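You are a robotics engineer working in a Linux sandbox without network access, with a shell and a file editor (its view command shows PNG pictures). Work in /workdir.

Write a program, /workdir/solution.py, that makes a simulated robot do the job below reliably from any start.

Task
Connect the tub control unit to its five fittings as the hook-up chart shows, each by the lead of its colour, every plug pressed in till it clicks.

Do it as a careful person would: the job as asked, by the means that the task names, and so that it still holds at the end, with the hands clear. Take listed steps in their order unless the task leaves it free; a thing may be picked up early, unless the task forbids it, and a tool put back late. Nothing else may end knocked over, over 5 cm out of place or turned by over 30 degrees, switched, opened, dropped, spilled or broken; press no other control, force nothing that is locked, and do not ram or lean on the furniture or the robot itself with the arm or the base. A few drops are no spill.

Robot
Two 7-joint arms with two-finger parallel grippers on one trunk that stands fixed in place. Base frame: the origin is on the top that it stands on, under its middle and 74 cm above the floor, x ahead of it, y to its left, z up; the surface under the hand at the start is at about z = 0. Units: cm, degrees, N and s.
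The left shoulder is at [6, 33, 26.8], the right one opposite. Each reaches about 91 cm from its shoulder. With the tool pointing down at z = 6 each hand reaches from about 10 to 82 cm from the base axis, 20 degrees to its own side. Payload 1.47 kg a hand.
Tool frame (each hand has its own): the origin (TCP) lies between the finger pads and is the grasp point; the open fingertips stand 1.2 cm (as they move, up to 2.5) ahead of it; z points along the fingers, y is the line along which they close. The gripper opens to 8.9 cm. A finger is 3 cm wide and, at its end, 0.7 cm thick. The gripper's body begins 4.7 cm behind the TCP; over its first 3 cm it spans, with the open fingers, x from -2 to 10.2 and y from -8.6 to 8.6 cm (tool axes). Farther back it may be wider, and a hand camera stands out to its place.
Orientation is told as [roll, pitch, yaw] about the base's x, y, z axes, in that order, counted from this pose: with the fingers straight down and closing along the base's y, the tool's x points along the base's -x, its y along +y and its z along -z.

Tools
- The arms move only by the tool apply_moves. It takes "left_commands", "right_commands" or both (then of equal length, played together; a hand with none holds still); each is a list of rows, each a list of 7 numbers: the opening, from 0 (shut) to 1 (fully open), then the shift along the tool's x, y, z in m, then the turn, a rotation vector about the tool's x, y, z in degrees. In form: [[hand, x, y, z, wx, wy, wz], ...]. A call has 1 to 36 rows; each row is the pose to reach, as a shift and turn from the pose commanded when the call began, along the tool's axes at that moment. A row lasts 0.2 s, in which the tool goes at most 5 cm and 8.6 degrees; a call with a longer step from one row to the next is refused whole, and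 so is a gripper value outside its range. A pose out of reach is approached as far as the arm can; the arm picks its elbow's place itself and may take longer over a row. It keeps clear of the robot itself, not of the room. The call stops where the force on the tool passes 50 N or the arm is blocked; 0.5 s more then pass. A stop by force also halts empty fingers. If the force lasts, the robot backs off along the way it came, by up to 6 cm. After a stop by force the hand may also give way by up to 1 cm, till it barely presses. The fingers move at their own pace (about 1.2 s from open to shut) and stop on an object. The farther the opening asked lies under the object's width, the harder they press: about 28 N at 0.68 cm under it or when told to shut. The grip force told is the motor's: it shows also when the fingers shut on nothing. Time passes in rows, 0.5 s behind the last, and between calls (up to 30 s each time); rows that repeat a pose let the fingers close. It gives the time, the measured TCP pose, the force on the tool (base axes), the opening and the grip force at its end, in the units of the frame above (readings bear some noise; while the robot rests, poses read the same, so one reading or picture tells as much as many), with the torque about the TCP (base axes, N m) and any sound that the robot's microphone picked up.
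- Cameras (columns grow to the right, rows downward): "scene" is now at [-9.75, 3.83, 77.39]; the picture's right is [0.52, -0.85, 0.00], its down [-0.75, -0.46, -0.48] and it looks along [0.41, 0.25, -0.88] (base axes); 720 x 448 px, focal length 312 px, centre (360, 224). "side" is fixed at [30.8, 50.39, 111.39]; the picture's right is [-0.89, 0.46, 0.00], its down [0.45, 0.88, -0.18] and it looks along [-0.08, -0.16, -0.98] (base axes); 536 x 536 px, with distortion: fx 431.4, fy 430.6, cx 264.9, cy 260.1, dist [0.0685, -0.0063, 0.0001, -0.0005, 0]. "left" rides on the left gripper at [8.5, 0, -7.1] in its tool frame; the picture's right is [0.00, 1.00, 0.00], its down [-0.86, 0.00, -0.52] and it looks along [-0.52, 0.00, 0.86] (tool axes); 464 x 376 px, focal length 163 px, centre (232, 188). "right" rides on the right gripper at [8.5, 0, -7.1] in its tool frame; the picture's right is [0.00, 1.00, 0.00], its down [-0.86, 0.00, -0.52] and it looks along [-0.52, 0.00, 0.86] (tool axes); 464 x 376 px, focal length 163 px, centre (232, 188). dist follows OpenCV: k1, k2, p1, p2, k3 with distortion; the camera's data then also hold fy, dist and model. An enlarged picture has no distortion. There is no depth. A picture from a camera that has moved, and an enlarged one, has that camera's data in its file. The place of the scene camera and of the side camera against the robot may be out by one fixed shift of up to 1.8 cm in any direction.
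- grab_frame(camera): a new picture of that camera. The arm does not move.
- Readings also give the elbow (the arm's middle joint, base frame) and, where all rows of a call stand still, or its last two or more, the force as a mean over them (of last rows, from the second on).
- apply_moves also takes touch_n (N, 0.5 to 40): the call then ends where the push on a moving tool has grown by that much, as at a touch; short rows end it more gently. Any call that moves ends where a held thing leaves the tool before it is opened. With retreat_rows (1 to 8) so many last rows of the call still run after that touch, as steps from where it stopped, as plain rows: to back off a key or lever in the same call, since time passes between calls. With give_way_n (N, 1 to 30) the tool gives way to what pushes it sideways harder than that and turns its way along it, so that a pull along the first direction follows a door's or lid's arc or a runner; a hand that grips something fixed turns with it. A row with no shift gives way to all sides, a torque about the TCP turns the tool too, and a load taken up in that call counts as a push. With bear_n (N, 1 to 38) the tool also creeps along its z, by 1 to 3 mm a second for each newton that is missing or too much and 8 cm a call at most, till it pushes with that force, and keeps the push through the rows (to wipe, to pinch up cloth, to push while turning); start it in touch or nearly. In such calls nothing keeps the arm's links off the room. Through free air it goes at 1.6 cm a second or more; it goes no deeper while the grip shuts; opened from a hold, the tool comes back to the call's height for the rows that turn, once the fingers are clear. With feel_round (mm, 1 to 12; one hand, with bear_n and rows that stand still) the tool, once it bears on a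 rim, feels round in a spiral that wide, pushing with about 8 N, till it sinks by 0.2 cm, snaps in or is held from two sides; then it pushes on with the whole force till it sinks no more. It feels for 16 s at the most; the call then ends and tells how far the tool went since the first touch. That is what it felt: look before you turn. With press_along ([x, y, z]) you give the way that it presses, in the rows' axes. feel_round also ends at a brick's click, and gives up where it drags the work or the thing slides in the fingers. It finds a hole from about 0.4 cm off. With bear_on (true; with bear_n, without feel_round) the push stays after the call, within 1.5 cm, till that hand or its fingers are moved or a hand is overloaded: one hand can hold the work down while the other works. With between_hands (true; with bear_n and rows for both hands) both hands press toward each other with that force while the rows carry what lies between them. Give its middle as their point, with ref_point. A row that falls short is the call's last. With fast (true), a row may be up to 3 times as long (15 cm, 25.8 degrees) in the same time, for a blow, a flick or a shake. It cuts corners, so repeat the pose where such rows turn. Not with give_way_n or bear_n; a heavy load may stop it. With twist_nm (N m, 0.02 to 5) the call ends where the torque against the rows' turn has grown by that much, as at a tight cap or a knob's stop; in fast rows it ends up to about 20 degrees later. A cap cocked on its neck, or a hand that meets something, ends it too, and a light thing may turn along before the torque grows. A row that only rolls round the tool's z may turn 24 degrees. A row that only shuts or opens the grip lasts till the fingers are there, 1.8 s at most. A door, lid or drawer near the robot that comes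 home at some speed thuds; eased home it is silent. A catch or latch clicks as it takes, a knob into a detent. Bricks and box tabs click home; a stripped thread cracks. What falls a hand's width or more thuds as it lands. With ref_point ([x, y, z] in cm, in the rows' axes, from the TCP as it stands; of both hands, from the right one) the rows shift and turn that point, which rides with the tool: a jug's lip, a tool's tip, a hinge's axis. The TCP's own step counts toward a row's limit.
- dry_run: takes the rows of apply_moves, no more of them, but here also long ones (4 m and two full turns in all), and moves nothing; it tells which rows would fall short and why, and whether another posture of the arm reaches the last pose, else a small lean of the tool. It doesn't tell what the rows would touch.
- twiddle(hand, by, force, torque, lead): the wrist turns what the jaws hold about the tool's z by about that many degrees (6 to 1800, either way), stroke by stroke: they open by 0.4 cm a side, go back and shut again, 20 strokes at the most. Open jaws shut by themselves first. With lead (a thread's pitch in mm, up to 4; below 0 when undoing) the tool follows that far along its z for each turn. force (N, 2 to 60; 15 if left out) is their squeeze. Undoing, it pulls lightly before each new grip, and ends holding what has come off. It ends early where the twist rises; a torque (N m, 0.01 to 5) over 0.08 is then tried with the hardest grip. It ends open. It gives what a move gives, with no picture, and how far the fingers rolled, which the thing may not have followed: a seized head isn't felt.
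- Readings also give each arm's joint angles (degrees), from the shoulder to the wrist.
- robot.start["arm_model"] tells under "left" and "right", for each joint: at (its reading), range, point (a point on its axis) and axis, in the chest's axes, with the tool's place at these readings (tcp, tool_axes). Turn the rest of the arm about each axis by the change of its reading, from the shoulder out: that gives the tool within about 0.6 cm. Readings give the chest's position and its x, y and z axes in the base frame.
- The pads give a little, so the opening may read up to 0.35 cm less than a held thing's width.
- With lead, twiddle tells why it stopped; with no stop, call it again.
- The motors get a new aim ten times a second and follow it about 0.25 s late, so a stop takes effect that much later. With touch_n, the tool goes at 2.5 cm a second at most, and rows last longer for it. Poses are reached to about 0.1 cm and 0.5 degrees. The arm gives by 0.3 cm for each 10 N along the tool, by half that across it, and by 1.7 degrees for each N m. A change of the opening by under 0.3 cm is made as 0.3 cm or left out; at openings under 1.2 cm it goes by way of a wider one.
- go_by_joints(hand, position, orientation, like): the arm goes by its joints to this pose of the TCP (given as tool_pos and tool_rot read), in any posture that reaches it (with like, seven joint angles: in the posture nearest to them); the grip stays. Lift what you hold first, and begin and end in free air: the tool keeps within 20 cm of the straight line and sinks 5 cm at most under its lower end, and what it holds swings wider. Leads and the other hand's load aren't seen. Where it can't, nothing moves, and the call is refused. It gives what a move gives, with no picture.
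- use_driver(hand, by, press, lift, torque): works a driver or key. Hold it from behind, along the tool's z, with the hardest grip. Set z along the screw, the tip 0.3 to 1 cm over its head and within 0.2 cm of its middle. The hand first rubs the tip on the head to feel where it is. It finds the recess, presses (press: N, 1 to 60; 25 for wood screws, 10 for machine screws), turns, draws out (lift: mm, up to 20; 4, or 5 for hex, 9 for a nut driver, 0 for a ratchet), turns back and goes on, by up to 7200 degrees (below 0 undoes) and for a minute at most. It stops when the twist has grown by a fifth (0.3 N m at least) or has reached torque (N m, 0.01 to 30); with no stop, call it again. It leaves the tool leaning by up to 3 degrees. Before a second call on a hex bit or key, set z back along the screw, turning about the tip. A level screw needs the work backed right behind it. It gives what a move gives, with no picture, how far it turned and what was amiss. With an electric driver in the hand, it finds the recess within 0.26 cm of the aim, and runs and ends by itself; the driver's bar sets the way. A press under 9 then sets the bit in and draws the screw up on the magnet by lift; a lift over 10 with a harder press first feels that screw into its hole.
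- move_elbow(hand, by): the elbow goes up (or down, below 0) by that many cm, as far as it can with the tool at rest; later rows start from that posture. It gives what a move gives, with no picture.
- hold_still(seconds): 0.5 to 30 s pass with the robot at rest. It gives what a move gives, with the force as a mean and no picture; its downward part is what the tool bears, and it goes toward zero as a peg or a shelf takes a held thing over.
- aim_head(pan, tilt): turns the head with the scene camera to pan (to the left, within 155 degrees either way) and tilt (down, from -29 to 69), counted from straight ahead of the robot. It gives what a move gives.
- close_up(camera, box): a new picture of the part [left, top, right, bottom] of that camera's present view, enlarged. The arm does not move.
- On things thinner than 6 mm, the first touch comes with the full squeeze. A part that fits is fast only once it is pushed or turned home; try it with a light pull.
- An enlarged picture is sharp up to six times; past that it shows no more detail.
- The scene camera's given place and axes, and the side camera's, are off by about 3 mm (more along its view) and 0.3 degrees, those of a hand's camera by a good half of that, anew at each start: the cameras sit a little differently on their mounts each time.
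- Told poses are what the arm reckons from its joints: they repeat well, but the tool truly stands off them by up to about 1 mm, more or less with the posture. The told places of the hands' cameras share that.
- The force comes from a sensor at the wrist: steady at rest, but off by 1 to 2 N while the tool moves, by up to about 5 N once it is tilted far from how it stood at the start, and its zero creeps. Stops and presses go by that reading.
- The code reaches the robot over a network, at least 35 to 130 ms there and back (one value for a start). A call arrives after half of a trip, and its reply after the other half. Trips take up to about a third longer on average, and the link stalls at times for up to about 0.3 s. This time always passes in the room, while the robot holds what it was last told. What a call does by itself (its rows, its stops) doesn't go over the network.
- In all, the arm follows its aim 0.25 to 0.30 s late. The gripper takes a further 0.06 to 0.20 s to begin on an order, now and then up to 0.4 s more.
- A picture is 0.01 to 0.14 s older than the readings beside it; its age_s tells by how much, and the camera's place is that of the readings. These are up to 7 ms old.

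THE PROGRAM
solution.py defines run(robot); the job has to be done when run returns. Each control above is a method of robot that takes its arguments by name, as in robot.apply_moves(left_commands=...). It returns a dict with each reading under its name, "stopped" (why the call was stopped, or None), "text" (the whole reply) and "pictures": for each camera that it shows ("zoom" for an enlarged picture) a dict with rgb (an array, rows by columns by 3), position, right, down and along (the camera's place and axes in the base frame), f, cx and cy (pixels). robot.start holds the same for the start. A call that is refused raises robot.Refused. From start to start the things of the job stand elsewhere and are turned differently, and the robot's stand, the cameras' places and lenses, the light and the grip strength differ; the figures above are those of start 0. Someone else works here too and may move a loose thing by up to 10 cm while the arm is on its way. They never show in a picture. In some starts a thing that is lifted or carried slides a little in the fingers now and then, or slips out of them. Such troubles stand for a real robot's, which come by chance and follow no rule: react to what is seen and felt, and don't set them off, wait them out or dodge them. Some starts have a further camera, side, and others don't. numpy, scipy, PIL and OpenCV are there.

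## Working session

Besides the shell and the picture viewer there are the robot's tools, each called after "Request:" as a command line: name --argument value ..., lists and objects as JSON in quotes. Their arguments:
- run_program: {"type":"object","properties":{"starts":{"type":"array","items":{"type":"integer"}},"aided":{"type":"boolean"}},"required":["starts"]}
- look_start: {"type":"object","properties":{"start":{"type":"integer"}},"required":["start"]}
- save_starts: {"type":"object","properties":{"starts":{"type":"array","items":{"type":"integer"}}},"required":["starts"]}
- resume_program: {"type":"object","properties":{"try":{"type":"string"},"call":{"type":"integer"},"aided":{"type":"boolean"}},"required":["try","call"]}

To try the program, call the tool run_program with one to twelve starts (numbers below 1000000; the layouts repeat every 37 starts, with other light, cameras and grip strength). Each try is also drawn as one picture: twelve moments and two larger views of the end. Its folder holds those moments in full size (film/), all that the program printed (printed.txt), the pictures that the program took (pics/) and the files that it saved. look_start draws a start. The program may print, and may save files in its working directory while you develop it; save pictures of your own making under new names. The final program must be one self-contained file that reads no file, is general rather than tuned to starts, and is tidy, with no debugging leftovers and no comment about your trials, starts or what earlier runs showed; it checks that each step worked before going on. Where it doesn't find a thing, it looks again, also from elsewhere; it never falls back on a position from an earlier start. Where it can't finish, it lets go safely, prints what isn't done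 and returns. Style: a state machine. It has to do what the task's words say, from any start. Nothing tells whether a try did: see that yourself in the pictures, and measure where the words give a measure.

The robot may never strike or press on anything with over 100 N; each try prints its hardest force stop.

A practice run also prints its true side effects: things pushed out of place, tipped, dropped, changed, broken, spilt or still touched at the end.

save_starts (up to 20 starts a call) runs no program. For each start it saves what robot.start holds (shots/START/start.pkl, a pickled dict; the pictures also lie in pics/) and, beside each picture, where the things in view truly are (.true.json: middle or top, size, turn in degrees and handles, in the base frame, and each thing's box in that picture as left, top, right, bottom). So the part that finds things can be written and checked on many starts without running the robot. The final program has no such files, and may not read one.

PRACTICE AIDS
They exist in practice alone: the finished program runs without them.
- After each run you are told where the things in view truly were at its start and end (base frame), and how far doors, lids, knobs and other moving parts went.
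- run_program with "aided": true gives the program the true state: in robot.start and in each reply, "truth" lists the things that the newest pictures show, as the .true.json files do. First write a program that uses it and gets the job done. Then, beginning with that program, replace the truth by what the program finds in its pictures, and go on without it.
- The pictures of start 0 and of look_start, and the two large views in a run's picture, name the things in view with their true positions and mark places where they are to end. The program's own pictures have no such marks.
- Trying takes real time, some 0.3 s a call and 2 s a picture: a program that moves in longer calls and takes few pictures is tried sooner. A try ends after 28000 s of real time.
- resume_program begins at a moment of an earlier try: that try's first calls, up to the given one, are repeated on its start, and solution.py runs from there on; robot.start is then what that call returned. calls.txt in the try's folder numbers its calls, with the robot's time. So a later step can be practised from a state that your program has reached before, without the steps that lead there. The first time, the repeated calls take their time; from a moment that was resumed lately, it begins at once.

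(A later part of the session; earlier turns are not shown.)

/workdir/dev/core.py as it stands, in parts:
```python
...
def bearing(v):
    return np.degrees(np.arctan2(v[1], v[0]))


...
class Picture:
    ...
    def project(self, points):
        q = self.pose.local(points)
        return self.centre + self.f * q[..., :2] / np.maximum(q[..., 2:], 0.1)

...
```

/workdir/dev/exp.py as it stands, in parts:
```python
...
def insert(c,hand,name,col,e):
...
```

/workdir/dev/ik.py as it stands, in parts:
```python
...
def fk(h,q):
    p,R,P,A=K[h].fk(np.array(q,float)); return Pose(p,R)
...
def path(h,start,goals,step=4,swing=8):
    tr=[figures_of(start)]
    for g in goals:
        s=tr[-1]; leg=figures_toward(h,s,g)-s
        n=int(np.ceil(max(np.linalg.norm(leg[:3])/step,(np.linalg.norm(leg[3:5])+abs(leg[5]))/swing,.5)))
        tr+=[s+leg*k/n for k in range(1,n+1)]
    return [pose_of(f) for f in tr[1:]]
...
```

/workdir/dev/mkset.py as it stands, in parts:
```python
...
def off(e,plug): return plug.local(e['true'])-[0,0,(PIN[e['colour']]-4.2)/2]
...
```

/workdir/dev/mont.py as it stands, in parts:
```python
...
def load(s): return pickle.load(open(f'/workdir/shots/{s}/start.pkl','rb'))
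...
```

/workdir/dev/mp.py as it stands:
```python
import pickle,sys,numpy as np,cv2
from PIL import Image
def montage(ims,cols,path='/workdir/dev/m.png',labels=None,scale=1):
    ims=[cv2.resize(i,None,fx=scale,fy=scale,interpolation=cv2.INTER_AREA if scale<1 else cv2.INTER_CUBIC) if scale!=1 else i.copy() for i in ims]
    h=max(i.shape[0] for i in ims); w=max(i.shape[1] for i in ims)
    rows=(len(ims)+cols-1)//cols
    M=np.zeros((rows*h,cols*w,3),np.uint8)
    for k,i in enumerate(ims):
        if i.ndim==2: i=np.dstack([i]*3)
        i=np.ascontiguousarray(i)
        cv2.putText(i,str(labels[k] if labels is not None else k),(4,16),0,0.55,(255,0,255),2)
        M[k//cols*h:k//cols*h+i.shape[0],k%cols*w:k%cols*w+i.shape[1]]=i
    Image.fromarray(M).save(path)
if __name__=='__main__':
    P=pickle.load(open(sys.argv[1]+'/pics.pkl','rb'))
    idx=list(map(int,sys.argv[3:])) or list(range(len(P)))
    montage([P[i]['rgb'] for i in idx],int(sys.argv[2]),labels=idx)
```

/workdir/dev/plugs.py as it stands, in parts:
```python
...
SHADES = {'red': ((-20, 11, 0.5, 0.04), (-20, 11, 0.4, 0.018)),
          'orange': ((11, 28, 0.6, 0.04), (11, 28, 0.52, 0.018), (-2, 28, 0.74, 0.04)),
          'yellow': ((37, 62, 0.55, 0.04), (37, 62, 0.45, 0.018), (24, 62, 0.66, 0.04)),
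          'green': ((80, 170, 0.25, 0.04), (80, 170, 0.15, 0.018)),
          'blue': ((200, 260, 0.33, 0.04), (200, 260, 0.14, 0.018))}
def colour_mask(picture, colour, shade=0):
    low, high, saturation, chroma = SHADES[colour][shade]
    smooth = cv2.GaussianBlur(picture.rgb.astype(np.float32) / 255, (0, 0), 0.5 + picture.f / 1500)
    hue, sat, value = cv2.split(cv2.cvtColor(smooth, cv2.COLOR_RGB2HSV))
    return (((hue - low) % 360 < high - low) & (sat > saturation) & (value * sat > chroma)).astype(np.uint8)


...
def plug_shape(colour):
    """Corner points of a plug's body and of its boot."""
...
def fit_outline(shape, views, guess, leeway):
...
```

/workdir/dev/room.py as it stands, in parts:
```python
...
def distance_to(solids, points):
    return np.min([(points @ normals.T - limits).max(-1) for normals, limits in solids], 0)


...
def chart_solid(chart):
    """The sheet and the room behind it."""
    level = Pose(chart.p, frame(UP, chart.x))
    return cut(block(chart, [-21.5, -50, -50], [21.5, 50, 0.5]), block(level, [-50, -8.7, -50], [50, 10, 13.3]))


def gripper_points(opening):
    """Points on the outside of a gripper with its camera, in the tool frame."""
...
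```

View /workdir/dev/m.png

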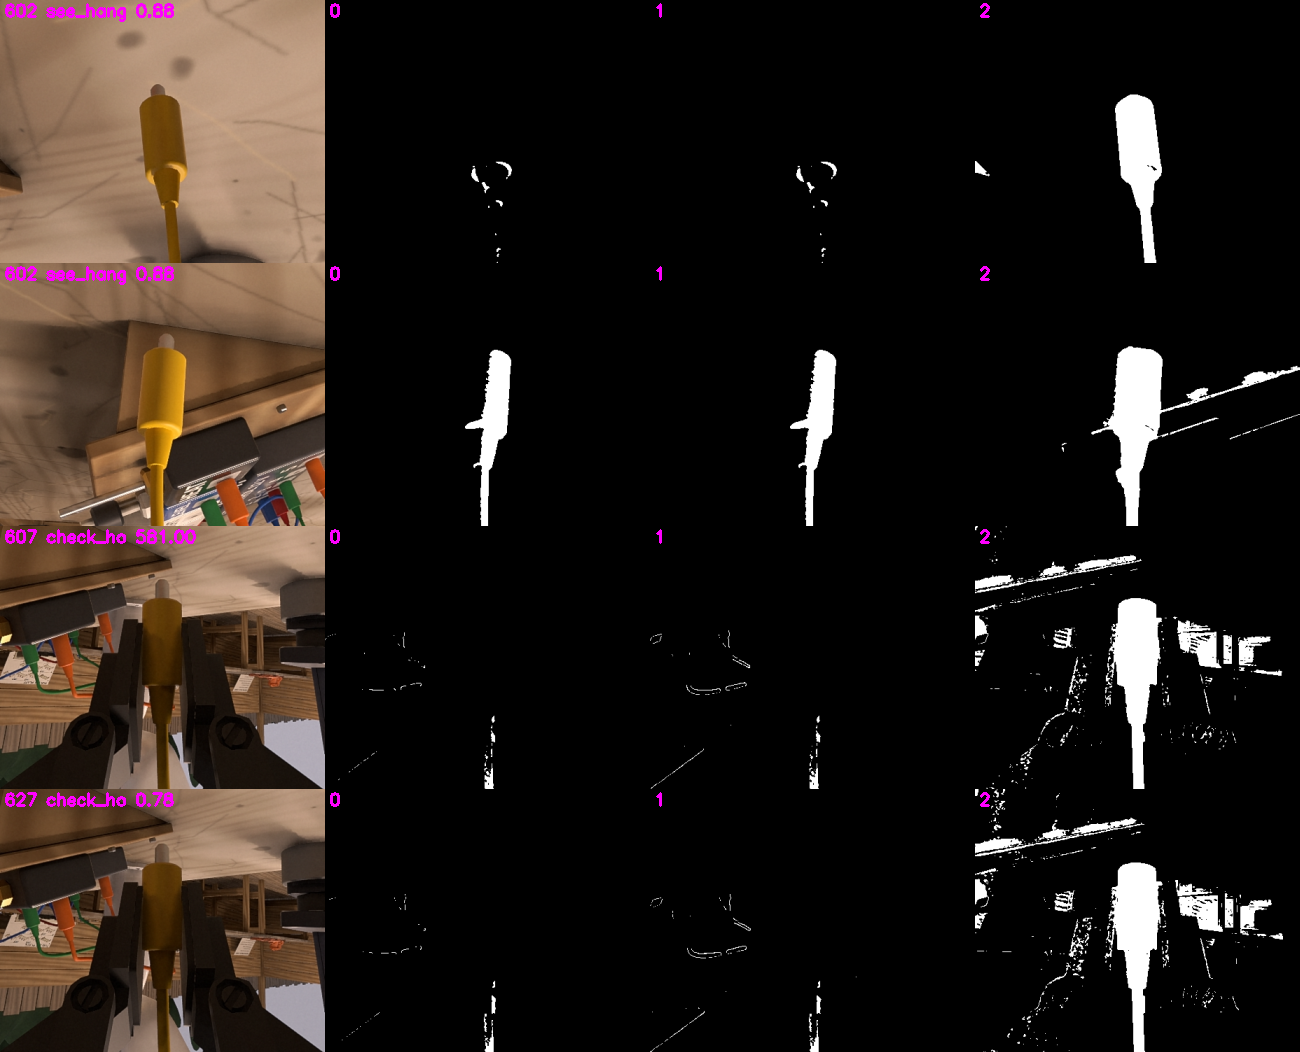

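```bash
cd /workdir; cat dev/mkset.py dev/t3.py; cat dev/chart.py
```

```text
"""Collects the fits of some runs with their truths."""
import sys,pickle,re,glob
sys.path.insert(0,'/workdir/dev')
from job import *
def collect(run):
    D=pickle.load(open(run+'/D.pkl','rb'))['pics']; out=[]; seen=set()
    for l in open(run+'/log.txt'):
        m=re.match(r'\s+# fit (\d+) (\S+) (\w+) q(\S+) .*?(?:TRUE-mine \[(.*?)\] yaw (\S+) tilt (\S+).*)?$',l)
        if not m: continue
        i=int(m[1]); d=D[i]; who=m[2]; col=m[3]
        if id(d[1]) in seen: continue
        seen.add(id(d[1]))
        pics=[d[1]]+([D[i+1][1]] if who in('pick','see_hanging','locate') else [])
        true=d[3].at(np.array([0,0,(PIN[col]-4.2)/2])+np.array(m[5].split(),float)) if m[5] else None
        out.append(dict(run=run.split('/')[-1],i=i,call=int(d[0].split()[0]),who=who,colour=col,pics=pics,guess=d[5],fit=d[3],q=float(m[4]),true=true,yaw=m[6],tilt=m[7]))
    return out
def off(e,plug): return plug.local(e['true'])-[0,0,(PIN[e['colour']]-4.2)/2]
if __name__=='__main__':
    S=[e for r in sorted(glob.glob('/workdir/runs/%s_start*'%sys.argv[1])) for e in collect(r)]
    pickle.dump(S,open('/workdir/dev/set%s.pkl'%sys.argv[1],'wb')); print(len(S))
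import sys,pickle,time
sys.path.insert(0,'dev')
from mkset import *
from dbg import *
S=pickle.load(open('dev/set028.pkl','rb'))
def snapped(picture, plug, shape, reach, mode):
    """Pixels of the sharpest change of colour near a plug's outline."""
    im=cv2.GaussianBlur(picture.rgb.astype(np.float32),(0,0),1.0)
    if mode==0: im=np.sqrt(im+4)
    elif mode==1: im=np.log(im+10); im=im-0.6*im.mean(2,keepdims=True)
    elif mode==2: im=np.sqrt(im+4); im=im-0.6*im.mean(2,keepdims=True)
    drawn=np.zeros(im.shape[:2],np.uint8)
    P=[];N=[]
    hulls=[picture.project(plug.at(part)) for part in shape]
    for k,c in enumerate(hulls):
        h=c[cv2.convexHull(c.astype(np.float32),returnPoints=False)[:,0]]
        for a,b in zip(h,np.roll(h,-1,0)):
            L=np.linalg.norm(b-a); n=int(round(L/2))
            if n<1: continue
            p=a+(b-a)*((np.arange(n)+.5)/n)[:,None]; ok=outline_distance(hulls[1-k],p)>1
            P+=list(p[ok]); N+=[(b-a)[::-1]*[1,-1]/L]*ok.sum()
    P=np.array(P);N=np.array(N)
    r=reach*picture.f/picture.depth(plug.p); t=np.arange(-r,r+.01,0.25)
    uv=(P[:,None]+t[None,:,None]*N[:,None]).astype(np.float32)
    v=cv2.remap(im,uv[...,0],uv[...,1],cv2.INTER_LINEAR)
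    g=np.linalg.norm(v[:,4:]-v[:,:-4],axis=2); g=cv2.blur(g,(1,3)); i=g.argmax(1)
    ok=(i>0)&(i<g.shape[1]-1)
    return (P+(t[i+2]-0.5)[:,None]*N)[ok]
def refine(pic,guess,plug,leeway,shape,mode):
    middle = Pose([0, 0, -BODY / 2], np.eye(3)); leeway=np.array(leeway,float)
    posed=lambda s:(guess*middle).nudged(s*leeway)*middle.inverse()
    d=(guess*middle).inverse()*(plug*middle); s=np.r_[d.p,Rotation.from_matrix(d.R).as_rotvec(degrees=True)]/leeway
    for reach in (0.13,0.08):
        px=snapped(pic,posed(s),shape,reach,mode)
        def res(s):
            m=outline_misses(pic,px,posed(s),shape)/0.015
            return np.r_[s*0.1,np.sign(m)*np.sqrt(np.log1p(m**2)*10/len(px))]
        s=least_squares(res,s,max_nfev=25,ftol=1e-4).x
    return posed(s)
E=[e for e in S if e['who']=='has_slid' and e['true'] is not None]
R={}
for e in E:
    p=e['pics'][0]; col=e['colour']
    d=e['guess'].inverse()*e['fit']; rv=Rotation.from_matrix(d.R).as_rotvec(degrees=True)
    narrow=abs(rv[0])>abs(rv[1])
    lee=[0.01, 0.8, 0.8, 8, 0.1, 0.1] if narrow else [0.8, 0.01, 0.8, 0.1, 8, 0.1]
    plug,q=fit_plug(col,[p],e['guess'],lee)
    out=[]
    for pl in [plug]+[refine(p,e['guess'],plug,lee,plug_shape(col),m) for m in (0,1,2)]:
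        o=off(e,pl); rot=Rotation.from_matrix(e['guess'].R.T@pl.R).as_rotvec(degrees=True)[0 if narrow else 1]
        out.append([o[1 if narrow else 0],o[2],rot])
    R.setdefault(col,[]).append((out,q,abs(float(e['tilt'])-angle(e['guess'].z,-UP))<3 and np.abs(off(e,e['guess'])).max()<0.3,e['run'],e['call']))
pickle.dump(R,open('/tmp/R.pkl','wb'))
for col,L in R.items():
    A=np.array([l[0] for l in L if l[2]]); print(col,len(A),len(L),'qmin %.2f'%min(l[1] for l in L))
    for m in range(4): print('  ',m,'mean',A[:,m].mean(0),'sd',A[:,m].std(0),'max',np.abs(A[:,m]).max(0))
from plugs import *

# ---------------------------------------------------------------- reading the chart

CHART_LEAN, CHART_HEIGHT = 30.0, 13.9       # of the sheet, and of its middle
CHART_ROWS = 7.9 - 4.17 * np.arange(5)      # above its middle, for ports 1 to 5


def chart_pose(x, y, yaw):
    """Origin in the sheet's middle; x to the right, y up the sheet, z out of its face."""
    return Pose([x, y, CHART_HEIGHT], turn(UP, yaw) @ turn([1, 0, 0], 90 - CHART_LEAN))


def detail(image):
    """What is left of a picture of the chart without the light's slow changes."""
    return image - cv2.GaussianBlur(image, (0, 0), 5.0)


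def chart_form():
    """The brightness of the chart's printed form without its words, at two pixels to the centimetre."""
    x, y, _ = grid(Pose([0, 0, 0], np.eye(3)), 22.5, 16.5, 0.1).transpose(2, 0, 1)
    form = np.where((np.abs(x) < 21) & (np.abs(y) < 15), 0.8, 0.45)
    form[(np.abs(x + 0.5) < 18.8) & (np.abs(y - 12.6) < 1.1)] = 0.55
    form[(np.abs(x) < 15) & (np.abs(y + 12.6) < 0.6)] = 0.65
    for row in CHART_ROWS:
        form[(np.abs(x + 14.9) < 4.4) & (np.abs(y - row) < 1.6)] = 0.3
        form[(np.abs(x + 1.3) < 9.2) & (np.abs(y - row + 0.65) < 0.4)] = 0.4
        form[(np.abs(x + 1.3) < 4.0) & (np.abs(y - row - 0.9) < 0.8)] = 0.6
        form[(np.abs(x - 13.6) < 4.7) & (np.abs(y - row) < 0.9)] = 0.6
    return detail(cv2.GaussianBlur(form.astype(np.float32), (0, 0), 4.0)[::5, ::5])


def locate_chart(picture):
    """The chart's pose, or None."""
    form, best = chart_form(), (0.0, None)
    gray = cv2.GaussianBlur(picture.gray(), (0, 0), picture.f / 300)

    def likeness(figures, leeway=0):
        seen = detail(picture.sample(gray, grid(chart_pose(*figures), 22.5 + leeway, 16.5, 0.5)))
        return cv2.matchTemplate(seen, form, cv2.TM_CCOEFF_NORMED)[0]

    for yaw in range(-140, -39, 4):
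        for x in range(40, 80):
            scores = likeness((x, 28, yaw), 35)
            if scores.max() > best[0]:
                best = (scores.max(), (*chart_pose(x, 28, yaw).at([scores.argmax() / 2 - 35, 0, 0])[:2], yaw))
    if best[1] is None:
        return None
    steps = np.vstack([np.zeros(3), np.diag([0.5, 0.5, 2])])
    fit = minimize(lambda figures: -likeness(figures)[0], best[1], method='Nelder-Mead',
                   options={'initial_simplex': best[1] + steps, 'xatol': 0.02})
    return chart_pose(*fit.x) if -fit.fun > 0.55 else None


def ink_of(darkness):
    """A word cut to the extent of its ink, at a set size."""
    inked = darkness > 0.45 * np.percentile(darkness, 97)
    rows, columns = np.flatnonzero(inked.mean(1) > 0.15), np.flatnonzero(inked.mean(0) > 0.08)
    if not len(rows) or not len(columns):
        return np.zeros(20 * 96)
    word = cv2.resize(darkness[rows[0]:rows[-1] + 1, columns[0]:columns[-1] + 1], (96, 20), interpolation=cv2.INTER_AREA)
    word = cv2.GaussianBlur(word, (0, 0), 2.0)
    return unit((word - word.mean(1, keepdims=True)).ravel())


def lettering(word):
    sheet = np.zeros((80, 400), np.uint8)
    cv2.putText(sheet, word, (8, 64), cv2.FONT_HERSHEY_SIMPLEX, 2.0, 255, 7)
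    return sheet[:, :np.flatnonzero(sheet.any(0))[-1] + 8].astype(np.float32)


def read_rows(picture, chart):
    """The chart's rows as (colour, port, fitting), or None if they can't be told for sure."""
    names, colours = [name for name in SOCKETS if isinstance(name, str)], list(SHADES)
    masks = [colour_mask(picture, colour, 1).astype(np.float32) for colour in colours]
    word_scores, colour_scores = [], []
    for row in CHART_ROWS:
        box = picture.sample(picture.gray(), grid(Pose(chart.at([13.6, row, 0]), chart.R), 5.1, 1.25, 0.05))[::-1]
        word_scores.append([ink_of(np.percentile(box, 90) - box) @ ink_of(lettering(name)) for name in names])
        icons = np.concatenate([grid(Pose(chart.at([x, row - 0.65, 0]), chart.R), 0.6, 0.4, 0.1) for x in (-9.4, 6.8)])
        colour_scores.append([picture.sample(mask, icons).mean() for mask in masks])
    picks = [linear_sum_assignment(scores, maximize=True) for scores in (word_scores, colour_scores)]
    if min(np.array(scores)[pick].min() for scores, pick in zip((word_scores, colour_scores), picks)) < 0.4:
        return None
    return [(colours[colour], port, names[word]) for port, word, colour in zip(range(1, 6), picks[0][1], picks[1][1])]
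```

```bash
cd /workdir; python3 dev/mkset.py 029; ls -la dev/set029.pkl; cat > dev/t5.py <<'E'
import sys,pickle,collections
sys.path.insert(0,'dev')
from mkset import *
S=pickle.load(open('dev/set029.pkl','rb'))+pickle.load(open('dev/set028.pkl','rb'))
R=collections.defaultdict(list)
for e in S:
    if e['q']<0.8 and not (e['colour']=='yellow' and '36' in e['run']): continue
    for p in e['pics']:
        pl=e['fit'] if 0.85<e['q']<1.01 else e['guess']
        drawn=np.zeros(p.rgb.shape[:2],np.uint8)
        cv2.fillConvexPoly(drawn,np.int32(cv2.convexHull(p.project(pl.at(plug_shape(e['colour'])[0])).astype(np.float32))),1)
        drawn=cv2.erode(drawn,np.ones((7,7),np.uint8))>0
        if drawn.sum()<50: continue
        h,s,v=cv2.split(cv2.cvtColor(cv2.GaussianBlur(p.rgb.astype(np.float32)/255,(0,0),1.2),cv2.COLOR_RGB2HSV))
        h=(h+60)%360-60
        R[(e['colour'],e['who'] if e['who']!='has_slid' else 'check_hold')].append([*np.percentile(h[drawn],[10,50,90]),*np.percentile(s[drawn],[10,50]),np.percentile((s*v)[drawn],10)])
for k,v in sorted(R.items()):
    v=np.array(v); print(k,len(v)); print('   min',v.min(0).round(2),'\n   p10',np.percentile(v,10,axis=0).round(2),'\n   max',v.max(0).round(2))
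E
python3 dev/t5.py
```

```text
430
-rw-r--r-- 1 agent agent 310905552 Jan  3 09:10 dev/set029.pkl
('blue', 'check_hold') 89
   min [2.1812e+02 2.1958e+02 2.2045e+02 2.3000e-01 2.8000e-01 2.0000e-02] 
   p10 [2.1968e+02 2.2095e+02 2.2207e+02 2.9000e-01 3.9000e-01 3.0000e-02] 
   max [2.3039e+02 2.3455e+02 2.4223e+02 6.4000e-01 6.6000e-01 1.5000e-01]
('blue', 'pick') 36
   min [2.1765e+02 2.1813e+02 2.2021e+02 5.4000e-01 5.8000e-01 1.9000e-01] 
   p10 [219.45 220.08 221.26   0.56   0.6    0.24] 
   max [221.98 222.61 223.78   0.62   0.66   0.37]
('blue', 'see_hanging') 72
   min [2.1734e+02 2.1965e+02 2.2177e+02 1.7000e-01 4.1000e-01 2.0000e-02] 
   p10 [2.1988e+02 2.2123e+02 2.2278e+02 3.7000e-01 4.9000e-01 1.0000e-01] 
   max [225.22 227.45 240.82   0.62   0.66   0.28]
('green', 'check_hold') 100
   min [9.4570e+01 9.8790e+01 1.0699e+02 4.6000e-01 5.3000e-01 3.0000e-02] 
   p10 [9.8960e+01 1.0544e+02 1.1342e+02 4.8000e-01 5.4000e-01 3.0000e-02] 
   max [1.2645e+02 1.3155e+02 1.3727e+02 6.8000e-01 7.5000e-01 9.0000e-02]
('green', 'pick') 36
   min [1.0205e+02 1.1607e+02 1.2165e+02 3.6000e-01 5.0000e-01 1.1000e-01] 
   p10 [105.98 118.67 122.59   0.37   0.51   0.14] 
   max [123.58 129.55 135.     0.49   0.57   0.23]
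('green', 'see_hanging') 86
   min [9.5900e+01 1.0078e+02 1.1031e+02 3.7000e-01 4.9000e-01 8.0000e-02] 
   p10 [1.0491e+02 1.1240e+02 1.1933e+02 4.6000e-01 5.2000e-01 1.0000e-01] 
   max [125.31 130.37 136.38   0.56   0.66   0.21]
('orange', 'check_hold') 85
   min [10.26 17.43 18.54  0.32  0.85  0.08] 
   p10 [12.08 18.15 19.6   0.82  0.87  0.11] 
   max [18.24 20.65 29.17  0.92  0.95  0.23]
('orange', 'pick') 36
   min [17.91 18.89 19.65  0.69  0.8   0.35] 
   p10 [18.66 19.99 21.03  0.7   0.82  0.36] 
   max [20.59 21.6  22.62  0.81  0.89  0.62]
('orange', 'see_hanging') 140
   min [17.73 18.77 19.43  0.33  0.83  0.17] 
   p10 [18.65 19.44 20.21  0.67  0.84  0.29] 
   max [21.95 22.71 49.52  0.9   0.94  0.6 ]
('red', 'check_hold') 93
   min [1.11 2.49 3.65 0.68 0.74 0.07] 
   p10 [1.78 3.26 4.39 0.7  0.77 0.09] 
   max [3.8  7.47 8.69 0.89 0.93 0.19]
('red', 'pick') 36
   min [1.1  2.25 2.93 0.63 0.72 0.27] 
   p10 [1.34 2.33 3.12 0.64 0.73 0.29] 
   max [4.2  4.82 6.2  0.71 0.81 0.5 ]
('red', 'see_hanging') 74
   min [1.5  3.37 4.03 0.68 0.76 0.2 ] 
   p10 [2.34 3.76 4.65 0.7  0.77 0.25] 
   max [5.99 7.68 8.78 0.81 0.89 0.46]
('yellow', 'check_hold') 54
   min [30.18 33.74 34.97  0.79  0.85  0.09] 
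   p10 [32.39 35.34 36.7   0.81  0.87  0.12] 
   max [39.73 42.87 44.58  0.92  0.95  0.22]
('yellow', 'pick') 26
   min [37.43 39.51 40.52  0.67  0.79  0.35] 
   p10 [39.67 41.03 41.98  0.72  0.81  0.38] 
   max [43.74 44.52 46.84  0.81  0.91  0.66]
('yellow', 'see_hanging') 78
   min [27.25 35.4  36.31  0.37  0.87  0.24] 
   p10 [35.25 37.28 39.29  0.77  0.88  0.29] 
   max [42.21 43.47 44.51  0.9   0.92  0.58]
```

```bash
cd /workdir; cat > dev/t6.py <<'E'
import sys,pickle,collections
sys.path.insert(0,'dev')
from mkset import *
import plugs
col=sys.argv[1]; V=eval(sys.argv[2])
S=[e for n in ('029','028') for e in pickle.load(open('dev/set%s.pkl'%n,'rb')) if e['colour']==col and e['true'] is not None]
plugs.SHADES[col]=V
R=collections.defaultdict(list)
for e in S:
    who='check_hold' if e['who']=='has_slid' else e['who']
    lee={'check_hold':[0.8, 0.01, 0.8, 0.1, 8, 0.1],'pick':[0.6, 0.6, 0.6, 12, 12, 8],'see_hanging':[1, 1, 1, 25, 25, 20]}[who]
    row=[]
    for k in range(len(V)):
        pl,q=fit_outline(plug_shape(col),[(p,colour_mask(p,col,k)) for p in e['pics']],e['guess'],lee)
        row.append([min(q,1) if q<=1 else 0,*off(e,pl)])
    R[who].append((row,e['run'],e['call']))
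np.set_printoptions(precision=2,suppress=True,linewidth=200)
for who,L in R.items():
    A=np.array([l[0] for l in L]); print(who,len(A))
    for k in range(len(V)):
        print('  ',V[k],'q pct',np.percentile(A[:,k,0],[0,5,20,50]),'wins',(A[:,:,0].argmax(1)==k).sum())
    B=A[np.arange(len(A)),A[:,:,0].argmax(1)]
    print('   best q',np.sort(B[:,0])[:5],'err mean',B[:,1:].mean(0),'sd',B[:,1:].std(0),'max',np.abs(B[:,1:]).max(0))
E
python3 dev/t6.py yellow "((37,62,0.55,0.04),(37,62,0.45,0.018),(24,62,0.66,0.04),(33,62,0.62,0.04),(25,62,0.76,0.06),(29,62,0.7,0.06),(25,62,0.82,0.06))"
```

```text
pick 13
   (37, 62, 0.55, 0.04) q pct [0.82 0.87 0.92 0.93] wins 8
   (37, 62, 0.45, 0.018) q pct [0.82 0.87 0.91 0.92] wins 1
   (24, 62, 0.66, 0.04) q pct [0.87 0.87 0.92 0.92] wins 0
   (33, 62, 0.62, 0.04) q pct [0.88 0.91 0.93 0.93] wins 4
   (25, 62, 0.76, 0.06) q pct [0.68 0.71 0.75 0.79] wins 0
   (29, 62, 0.7, 0.06) q pct [0.8  0.84 0.88 0.9 ] wins 0
   (25, 62, 0.82, 0.06) q pct [0.17 0.22 0.32 0.44] wins 0
   best q [0.91 0.93 0.93 0.93 0.94] err mean [ 0.08  0.01 -0.02] sd [0.1  0.07 0.05] max [0.25 0.23 0.13]
see_hanging 39
   (37, 62, 0.55, 0.04) q pct [0.03 0.03 0.74 0.91] wins 4
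   (37, 62, 0.45, 0.018) q pct [0.03 0.03 0.74 0.92] wins 23
   (24, 62, 0.66, 0.04) q pct [0.84 0.86 0.86 0.88] wins 0
   (33, 62, 0.62, 0.04) q pct [0.88 0.88 0.89 0.9 ] wins 12
   (25, 62, 0.76, 0.06) q pct [0.77 0.78 0.79 0.82] wins 0
   (29, 62, 0.7, 0.06) q pct [0.83 0.83 0.84 0.86] wins 0
   (25, 62, 0.82, 0.06) q pct [0.67 0.69 0.72 0.75] wins 0
   best q [0.88 0.89 0.89 0.89 0.9 ] err mean [ 0.02 -0.    0.01] sd [0.05 0.04 0.05] max [0.13 0.11 0.11]
check_hold 69
   (37, 62, 0.55, 0.04) q pct [0.   0.   0.31 0.53] wins 0
   (37, 62, 0.45, 0.018) q pct [0.   0.   0.31 0.51] wins 0
   (24, 62, 0.66, 0.04) q pct [0.73 0.79 0.89 0.91] wins 30
   (33, 62, 0.62, 0.04) q pct [0.59 0.71 0.78 0.83] wins 2
   (25, 62, 0.76, 0.06) q pct [0.71 0.88 0.9  0.91] wins 21
   (29, 62, 0.7, 0.06) q pct [0.84 0.86 0.89 0.9 ] wins 10
   (25, 62, 0.82, 0.06) q pct [0.7  0.76 0.89 0.91] wins 6
   best q [0.89 0.89 0.89 0.9  0.9 ] err mean [ 0.25  0.01 -0.05] sd [0.13 0.04 0.05] max [0.57 0.09 0.16]
```

```bash
cd /workdir; python3 dev/t6.py orange "((11,28,0.6,0.04),(11,28,0.52,0.018),(-2,28,0.74,0.04),(10,27,0.68,0.06),(8,27,0.8,0.06))"
```

```text
pick 18
   (11, 28, 0.6, 0.04) q pct [0.83 0.88 0.9  0.9 ] wins 6
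   (11, 28, 0.52, 0.018) q pct [0.81 0.82 0.86 0.89] wins 1
   (-2, 28, 0.74, 0.04) q pct [0.75 0.75 0.76 0.8 ] wins 0
   (10, 27, 0.68, 0.06) q pct [0.86 0.86 0.88 0.91] wins 11
   (8, 27, 0.8, 0.06) q pct [0.49 0.5  0.59 0.66] wins 0
   best q [0.86 0.89 0.9  0.9  0.91] err mean [-0.02 -0.02  0.02] sd [0.12 0.06 0.06] max [0.24 0.13 0.13]
see_hanging 74
   (11, 28, 0.6, 0.04) q pct [0.05 0.76 0.84 0.91] wins 37
   (11, 28, 0.52, 0.018) q pct [0.02 0.63 0.78 0.88] wins 4
   (-2, 28, 0.74, 0.04) q pct [0.03 0.8  0.84 0.88] wins 0
   (10, 27, 0.68, 0.06) q pct [0.1  0.85 0.87 0.91] wins 33
   (8, 27, 0.8, 0.06) q pct [0.01 0.72 0.78 0.82] wins 0
   best q [0.1  0.12 0.87 0.87 0.87] err mean [-0.12 -0.01  0.09] sd [0.84 0.64 0.5 ] max [6.04 4.67 3.88]
check_hold 109
   (11, 28, 0.6, 0.04) q pct [0.   0.46 0.74 0.84] wins 2
   (11, 28, 0.52, 0.018) q pct [0.24 0.33 0.49 0.76] wins 1
   (-2, 28, 0.74, 0.04) q pct [0.77 0.86 0.89 0.91] wins 75
   (10, 27, 0.68, 0.06) q pct [0.72 0.77 0.83 0.88] wins 15
   (8, 27, 0.8, 0.06) q pct [0.76 0.83 0.86 0.9 ] wins 16
   best q [0.79 0.83 0.83 0.85 0.86] err mean [ 0.15  0.01 -0.01] sd [0.27 0.06 0.1 ] max [1.25 0.12 0.44]
```

```bash
cd /workdir; python3 - <<'E'
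import pickle,re,numpy as np
L=pickle.load(open('dev/layouts.pkl','rb'))
for n in range(37):
    t=[t for t in L[n] if t['name']=='hook-up chart']
    print(n,(np.round(t[0]['centre'][:2]).tolist(),t[0]['yaw']) if t else None,end='; ')
print()
st=None
for l in open('runs/029_start1/log.txt'):
    m=re.match(r'\s+# \[.*\] (\w+) ?(\w*)',l)
    if m: st=m[1]+' '+m[2]; continue
    for m in re.finditer(r'\| (\w) n(\d+) p(\[.*?\]) F(\[.*?\])',l):
        if np.linalg.norm(eval(m[4]))>1.8 and not st.startswith('plug_'): print(st,l.split()[0],m[0])
E
ls runs/029_start1/pics | grep -c scene; ls runs/029_start1/film; cat dev/mock.py
```

```text
0 ([60.0, 31.0], -97.0); 1 ([57.0, 17.0], -101.0); 2 ([58.0, 31.0], -103.0); 3 None; 4 ([55.0, 27.0], -95.0); 5 ([54.0, 33.0], -91.0); 6 ([60.0, 29.0], -108.0); 7 ([57.0, 30.0], -81.0); 8 ([66.0, 17.0], -92.0); 9 ([56.0, 20.0], -92.0); 10 None; 11 ([62.0, 22.0], -99.0); 12 ([57.0, 18.0], -78.0); 13 ([55.0, 31.0], -84.0); 14 ([60.0, 29.0], -71.0); 15 ([57.0, 32.0], -107.0); 16 ([59.0, 22.0], -81.0); 17 ([64.0, 36.0], -88.0); 18 ([63.0, 26.0], -96.0); 19 ([60.0, 29.0], -82.0); 20 ([57.0, 32.0], -75.0); 21 ([58.0, 23.0], -81.0); 22 ([62.0, 20.0], -95.0); 23 None; 24 ([64.0, 21.0], -84.0); 25 ([60.0, 20.0], -100.0); 26 ([63.0, 21.0], -96.0); 27 None; 28 None; 29 ([57.0, 19.0], -77.0); 30 ([59.0, 20.0], -84.0); 31 ([60.0, 25.0], -84.0); 32 ([63.0, 42.0], -94.0); 33 ([59.0, 23.0], -87.0); 34 ([59.0, 17.0], -109.0); 35 ([53.0, 33.0], -92.0); 36 ([63.0, 22.0], -96.0); 
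2
00_0s.png
01_41s.png
02_81s.png
03_134s.png
04_190s.png
05_275s.png
06_344s.png
07_487s.png
08_687s.png
09_852s.png
10_999s.png
11_1157s.png
"""Kinematic mock of the robot: checks reach, joint limits and cord span of the job's paths."""
import sys,types,pickle
sys.path.insert(0,'/workdir/dev')
import job
from harness import *
from ik import K,fk,jac,track
from lib import truth_plugs
class Refused(Exception): pass
class Mock:
    Refused=Refused
    def __init__(s):
        s.start=pickle.load(open('/workdir/shots/0/start.pkl','rb'))
        s.q={h:np.array(s.start[h+'_joint angles'],float) for h in HANDS}; s.cmd={h:fk(h,s.q[h]) for h in HANDS}
        s.w={h:8.88 for h in HANDS}; s.t=0; s.J=None; s.verbose=True; s.flags=[]
    def reply(s,text=''):
        r=dict(t=s.t,stopped=None,text=text)
        for h in HANDS:
            T=fk(h,s.q[h]); r[h+'_tool_pos']=T.p; r[h+'_tool_rot']=Rotation.from_matrix(T.R@TOOL_DOWN.T).as_euler('xyz',degrees=True)
            r[h+'_joint angles']=s.q[h]; r[h+'_wrist_force']=np.zeros(3); r[h+'_gripper_width']=s.w[h]
        return r
    def apply_moves(s,**kw):
        line=''; P={}
        for h in HANDS:
            rows=kw.get(h+'_commands')
            if not rows: continue
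            P[h]=[s.cmd[h].nudged(np.r_[np.array(r[1:4])*100,r[4:]]) for r in rows]
            Q=track(h,s.q[h],P[h]); rng=K[h].rng; m=np.minimum(Q-rng[:,0],rng[:,1]-Q); m[:,3]=np.minimum(Q[:,3]-28,184-Q[:,3])
            step=np.abs(np.diff(np.r_[s.q[h][None],Q],axis=0)).max()
            s.q[h]=Q[-1]; s.cmd[h]=P[h][-1]; s.w[h]=rows[-1][0]*8.88 if rows[-1][0] else s.width(h)
            i=np.unravel_index(m.argmin(),m.shape)
            line+=' | %s %s q%s'%(h[0],P[h][-1].p.round().astype(int),Q[-1].round().astype(int))
            if m.min()<4: line+=' LIMIT j%d %.0f'%(i[1]+1,Q[i]); s.flags.append('%s j%d %.0f'%(h,i[1]+1,Q[i]))
            if step>30: line+=' STEP %.0f'%step
            n=len(rows)
        s.t+=0.2*n+0.6
        J=s.J; ends=[]
        for h,hold in J.held.items(): ends.append([(T*hold.pose).at([0,0,-BODY-BOOT-2]) for T in P.get(h,[s.cmd[h]]*n)])
        if J.todo and J.port in J.seated and len(ends)==1 and 'right' in J.held: ends.append([J.socket(J.port).at([0,0,BODY+BOOT+2])]*n)
        if len(ends)==2: sp=np.linalg.norm(np.subtract(*ends),axis=1); line+=' span %.0f end %.0f'%(sp.max(),sp[-1]); s.flags+=['span %.0f'%sp.max()]*int(sp.max()>27)
        if len(P)==2: line+=' tcps %.0f'%min(np.linalg.norm(a.p-b.p) for a,b in zip(*P.values()))
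        pts=gripper_points(3)
        room=min(distance_to([chart_solid(J.chart)],T.at(pts)).min() for h in P for T in P[h])
        if room<2: line+=' CHART %.1f'%room; s.flags.append('chart %.1f'%room)
        if s.verbose and n>3: print('   ',line)
        return s.reply('heard: snap' if 'bear_n' not in kw and n==3 and J.held else '')
    def width(s,h): return 1.7 if s.J.colour=='blue' and (h=='right' or s.wide) else 1.5
    def hold_still(s,seconds): s.t+=seconds; return s.reply()
    def dry_run(s,**kw):
        (k,rows),=kw.items(); h=k.split('_')[0]
        from ik import path
        Q=track(h,s.q[h],path(h,s.cmd[h],[s.cmd[h].nudged(np.r_[np.array(r[1:4])*100,r[4:]]) for r in rows])); rng=K[h].rng
        return s.reply('fall short' if np.minimum(Q-rng[:,0],rng[:,1]-Q).min()<0 or Q[:,3].min()<22 else '')
    def go_by_joints(s,hand,position,orientation,like):
        R=Rotation.from_euler('xyz',orientation,degrees=True).as_matrix()@TOOL_DOWN
        s.q[hand],e=K[hand].ik(np.array(position),R,like); s.cmd[hand]=Pose(position,R); s.t+=2
        if s.verbose: print('     joints',hand[0],np.round(position),s.q[hand].round(),'%.1f'%e)
        return s.reply()
    def move_elbow(s,hand,by):
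        q=s.q[hand]
        for _ in range(60):
            a,B,J,P=jac(hand,q); n=np.linalg.svd(J)[2][-1]*2
            z=[jac(hand,q+k*n)[3][3][2] for k in (-1,0,1)]; k=np.argmax(z)-1
            if k==0: break
            q=track(hand,q+k*n,[s.cmd[hand]])[-1]
        s.q[hand]=q; return s.reply()
def make(n,wide=False,verbose=True):
    R=Mock(); R.wide=wide; R.verbose=verbose; J=Job(R); R.J=J; J.board=board_pose(20.55,30,5.4,0); true_chart(J,n); b=J.body
    pic=lambda hand,*a:types.SimpleNamespace(pose=Pose(b.pose(hand).at(LENS),np.eye(3)))
    b.look=b.look_at=pic
    job.fit_plug=lambda c,p,g,l:(g,0.95)
    J.still_view=lambda taker,middle:(pic(taker),middle,-UP)
    J.lying_plugs=lambda picture:[(0.9,plug_pose(F-p*1.5,p,np.cross(UP,p))) for F,p in truth_plugs({'truth':LAY[n]},J.colour)]
    J.clutter=lambda *a:0
    J.refine=lambda hand,plug,grip:plug
    for name in STATES:
        if hasattr(J,name):
            def g(f=getattr(J,name),name=name):
                if verbose: print(name,J.todo[0][0] if J.todo else '',round(R.t))
                R.flags.append(name); return f()
            setattr(J,name,g)
    return R,J
if __name__=='__main__' and sys.argv[1]=='all':
    for n in range(*map(int,sys.argv[2:])):
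        R,J=make(n,n%2,False); J.run('choose'); out=[]; k=-1
        for f in R.flags:
            if f in STATES: st=f; k+=f=='pick'
            else: out.append('%s/%s:%s'%('rbogy'[min(k,4)],st,f))
        print(n,[int(J.station(h)[1]) for h in HANDS],list(dict.fromkeys(out))[:8])
elif __name__=='__main__':
    R,J=make(int(sys.argv[1])); J.todo=[t for t in J.todo if t[0][0] in sys.argv[2]]; J.run('choose')
```

```bash
cd /workdir; python3 - <<'E'
import sys,glob
sys.path.insert(0,'dev')
from mp import montage
from PIL import Image
import numpy as np
F=sorted(glob.glob('runs/029_start1/film/*.png'))
ims=[np.array(Image.open(f).convert('RGB')) for f in F]; print(ims[0].shape)
montage(ims,4,labels=[f.split('/')[-1] for f in F],scale=400/ims[0].shape[1])
E
```

```text
(400, 640, 3)
```

View /workdir/dev/m.png

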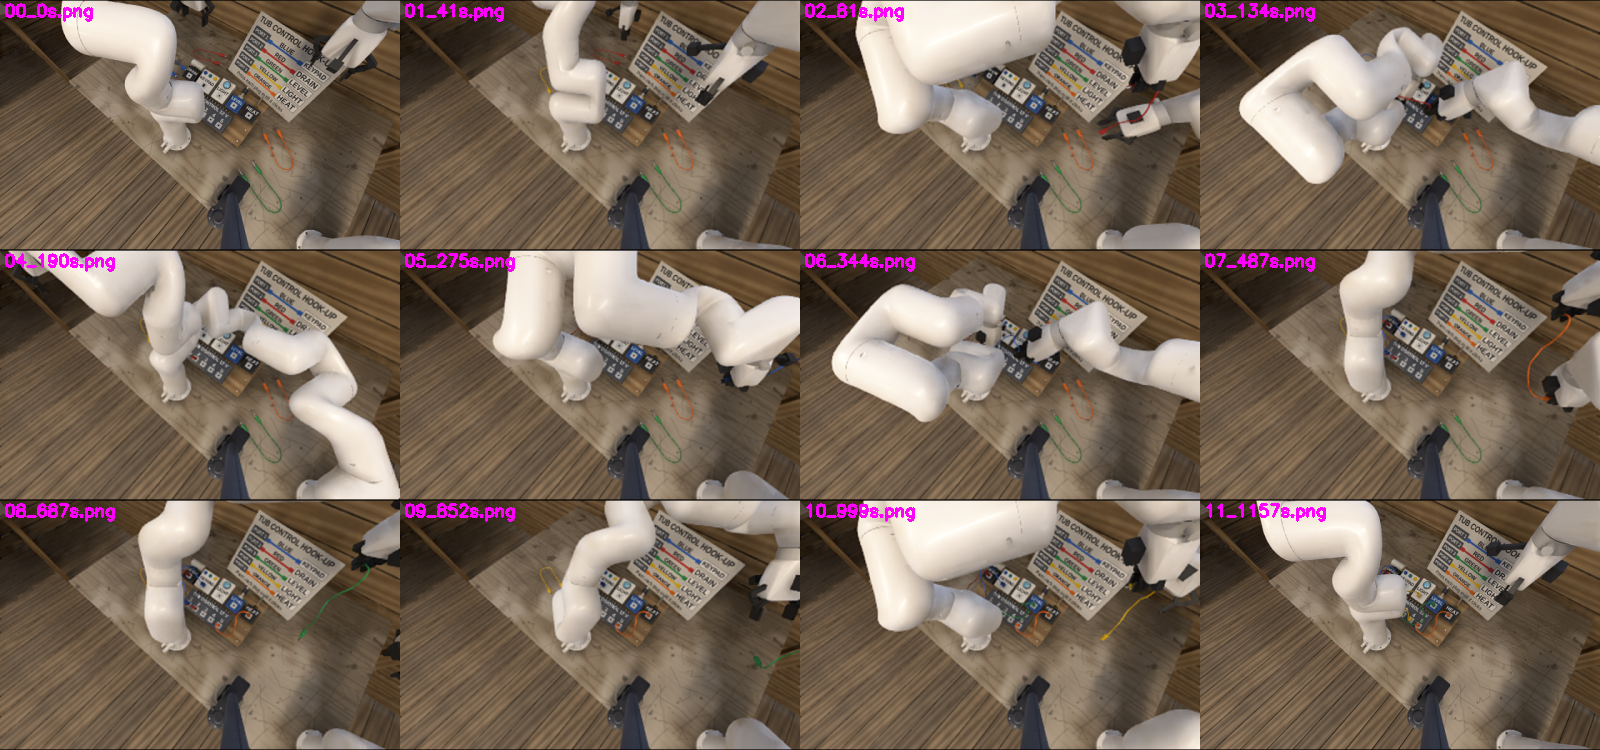

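```bash
cd /workdir; python3 - <<'E'
import glob,cv2,numpy as np
F=sorted(glob.glob('runs/029_start1/film/*.png'))
I=[cv2.resize(cv2.imread(f,0),None,fx=3,fy=3,interpolation=cv2.INTER_CUBIC) for f in F]
for box in [(385,60,425,110),(440,140,480,180)]:
    x0,y0,x1,y1=[3*v for v in box]; T=I[0][y0:y1,x0:x1]
    out=[]
    for f,i in zip(F,I):
        r=cv2.matchTemplate(i[y0-40:y1+40,x0-40:x1+40],T,cv2.TM_CCOEFF_NORMED); _,m,_,l=cv2.minMaxLoc(r); out.append('%s:(%d,%d)%.1f'%(f.split('_')[-1][:-4],l[0]-40,l[1]-40,m))
    print(' '.join(out))
E
python3 dev/mock.py all 0 37 2>&1 | grep -o "^[0-9]* \[[^]]*\]\|[a-z/_]*:chart [-0-9.]*" | tr '\n' ' '
```

```text
0s:(0,0)1.0 41s:(0,0)0.9 81s:(0,0)0.7 134s:(0,0)0.9 190s:(25,-39)0.7 275s:(28,-40)0.2 344s:(0,0)0.9 487s:(0,0)0.9 687s:(-7,-5)0.9 852s:(-6,-4)0.4 999s:(-6,-4)0.7 1157s:(-7,-5)1.0
0s:(0,0)1.0 41s:(0,0)0.6 81s:(0,0)0.8 134s:(8,-40)0.1 190s:(-27,22)0.1 275s:(0,0)0.7 344s:(40,17)0.1 487s:(0,0)0.8 687s:(-6,-7)0.8 852s:(-6,-7)0.8 999s:(-6,-7)0.8 1157s:(-5,-7)0.8
0 [-14, -7] 1 [-19, -7] 2 [-16, -7] 3 [-14, -7] 4 [-16, -7] 5 [-14, -7] o/pick:chart 2.0 6 [-16, -7] 7 [-14, -7] 8 [-14, -7] 9 [-16, -7] r/pick:chart 1.5 10 [-14, -7] 11 [-14, -7] 12 [-14, -7] 13 [-14, -7] 14 [-14, -7] 15 [-14, -7] 16 [-14, -7] 17 [-14, -7] b/pick:chart 1.4 18 [-14, -7] o/pick:chart 1.3 19 [-14, -7] 20 [-14, -7] 21 [-14, -7] r/pick:chart 2.0 22 [-14, -7] 23 [-14, -7] 24 [-14, -7] 25 [-14, -7] 26 [-14, -7] 27 [-14, -7] 28 [-14, -7] 29 [-14, -7] 30 [-14, -7] 31 [-14, -7] 32 [-14, -7] 33 [-14, -7] b/pick:chart 1.7 34 [-22, -7] 35 [-14, -7] 36 [-14, -7] 
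```

```bash
cd /workdir; cat dev/ik.py; python3 - <<'E'
import sys,re,pickle,glob
sys.path.insert(0,'dev')
from job import *
from ik import fk,jac
ck=pickle.load(open(sorted(glob.glob('runs/029_start1/ck/*.pkl'))[-1],'rb')); C=ck['job']['chart']; print(C.p,bearing(C.x))
pts=gripper_points(5); st=None; last={}
for l in open('runs/029_start1/log.txt'):
    m=re.match(r'\s+# \[.*\] (\w+) ?(\w*)',l)
    if m: st=m[1]+' '+m[2]; continue
    t=re.search(r' t(\d+)',l)
    for m in re.finditer(r'\| (\w) n(\d+) p(\[.*?\]) F(\[.*?\]) w\S+ q(\[.*?\])',l):
        h='left' if m[1]=='l' else 'right'; q=np.array(eval(m[5]),float); q0=last.get(h,q); last[h]=q
        if not 480<int(t[1])<690: continue
        d=min(distance_to([chart_solid(C)],fk(h,q0+(q-q0)*s).at(pts)).min() for s in np.linspace(0,1,9))
        if d<5: print(st,l.split()[0],t[1],m[0][:70],'%.1f'%d)
E
```

```text
import sys,pickle
sys.path.insert(0,'/workdir/dev')
from plugs import *
from lib import Kin
from dbg import *
M=pickle.load(open('/workdir/shots/0/start.pkl','rb'))['arm_model']
K={h:Kin(M[h]) for h in HANDS}
def fk(h,q):
    p,R,P,A=K[h].fk(np.array(q,float)); return Pose(p,R)
def jac(h,q):
    a,B,P,A=K[h].fk(q); return a,B,np.r_[np.cross(A,a-P).T/100,A.T],P
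def path(h,start,goals,step=4,swing=8):
    tr=[figures_of(start)]
    for g in goals:
        s=tr[-1]; leg=figures_toward(h,s,g)-s
        n=int(np.ceil(max(np.linalg.norm(leg[:3])/step,(np.linalg.norm(leg[3:5])+abs(leg[5]))/swing,.5)))
        tr+=[s+leg*k/n for k in range(1,n+1)]
    return [pose_of(f) for f in tr[1:]]
def track(h,q,poses,W=np.ones(7),pref=None,gain=0,sub=1):
    q=np.array(q,float); Q=[]
    for T in poses:
        for it in range(8):
            a,B,J,P=jac(h,q)
            e=np.r_[(T.p-a)/100,Rotation.from_matrix(T.R@B.T).as_rotvec()]
            Ji=(W[:,None]*J.T)@np.linalg.inv((J*W)@J.T+1e-5*np.eye(6))
            dq=np.degrees(Ji@e)
            if pref is not None and it<2: dq+=gain*(np.eye(7)-Ji@J)@(pref-q)
            q=q+dq
        Q.append(q.copy())
    return np.array(Q)
if __name__=='__main__':
    from exp import WORK
    R=lambda p,s: tool_for(np.array(p,float),-UP,heading(s),WORK['right'])
    cases=[('right',[25,-16,13,93,4,103,72],lambda T:[T.shifted([0,-4,-5]),R([36,-12,27],-85)],[66,-52,-56,152,29,49,-95]),
      ('right',[66,-52,-56,152,29,49,-95],lambda T:[R([34,15,27],-70),R([27,18,20],-70),R([26,18,18],-70)],[154,-44,-89,135,62,10,-121]),
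      ('right',[122,-44,-114,100,15,95,-120],lambda T:[fk('right',[31,-39,-54,158,40,61,-119])],[31,-39,-54,158,40,61,-119]),
      ('right',[54,-32,-50,127,40,84,-102],lambda T:[fk('right',[25,-16,13,93,4,103,72])],[25,-16,13,93,4,103,72]),
      ('left',[-50,-36,72,120,71,77,84],lambda T:[fk('left',[-106,-36,115,76,57,112,47])],[-106,-36,115,76,57,112,47]),
      ('left',[-57,13,3,137,16,47,25],lambda T:[Pose([*T.p[:2],45],T.R),upright([34,55,54],30,15),upright([35,15,54],-30,15),fk('left',[-22,-8,65,84,14,86,-26])],[-22,-8,65,84,14,86,-26])]
    for h,q,g,res in cases:
        T=fk(h,q); print(h,track(h,q,path(h,T,g(T)))[-1].round(),'real',res)
[56.26 17.29 13.9 ] -101.36592016113539
take orange 294 517 | r n20 p[40.25, -5.79, 15.46] F[-0.3, -0.2, -0.4] w4.97 q[-2, 39, 47, -1.7
take orange 295 519 | r n6 p[36.28, -5.75, 15.16] F[-0.1, -0.1, -0.1] w4.97 q[-18, 50, 72, -1.7
take orange 296 521 | r n2 p[36.23, -5.77, 15.14] F[0.1, -0.2, -0.3] w1.49 q[-18, 49, 72,  1.5
plug_port orange 298 525 | r n15 p[36.35, -14.47, 29.43] F[-0.1, -0.0, -0.7] w1.49 q[-89, 46, 1 1.7
take green 370 660 | l n16 p[41.55, -15.95, 26.02] F[0.2, -0.3, 0.2] w8.88 q[39, 28, 1, 8 3.5
take green 376 663 | l n7 p[37.47, -18.12, 16.82] F[0.2, -0.6, 0.0] w4.99 q[46, 23, 2, 10 3.5
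take green 377 665 | l n6 p[35.17, -21.46, 16.59] F[0.1, -0.6, 0.2] w4.99 q[49, 25, 4, 10 4.5
```

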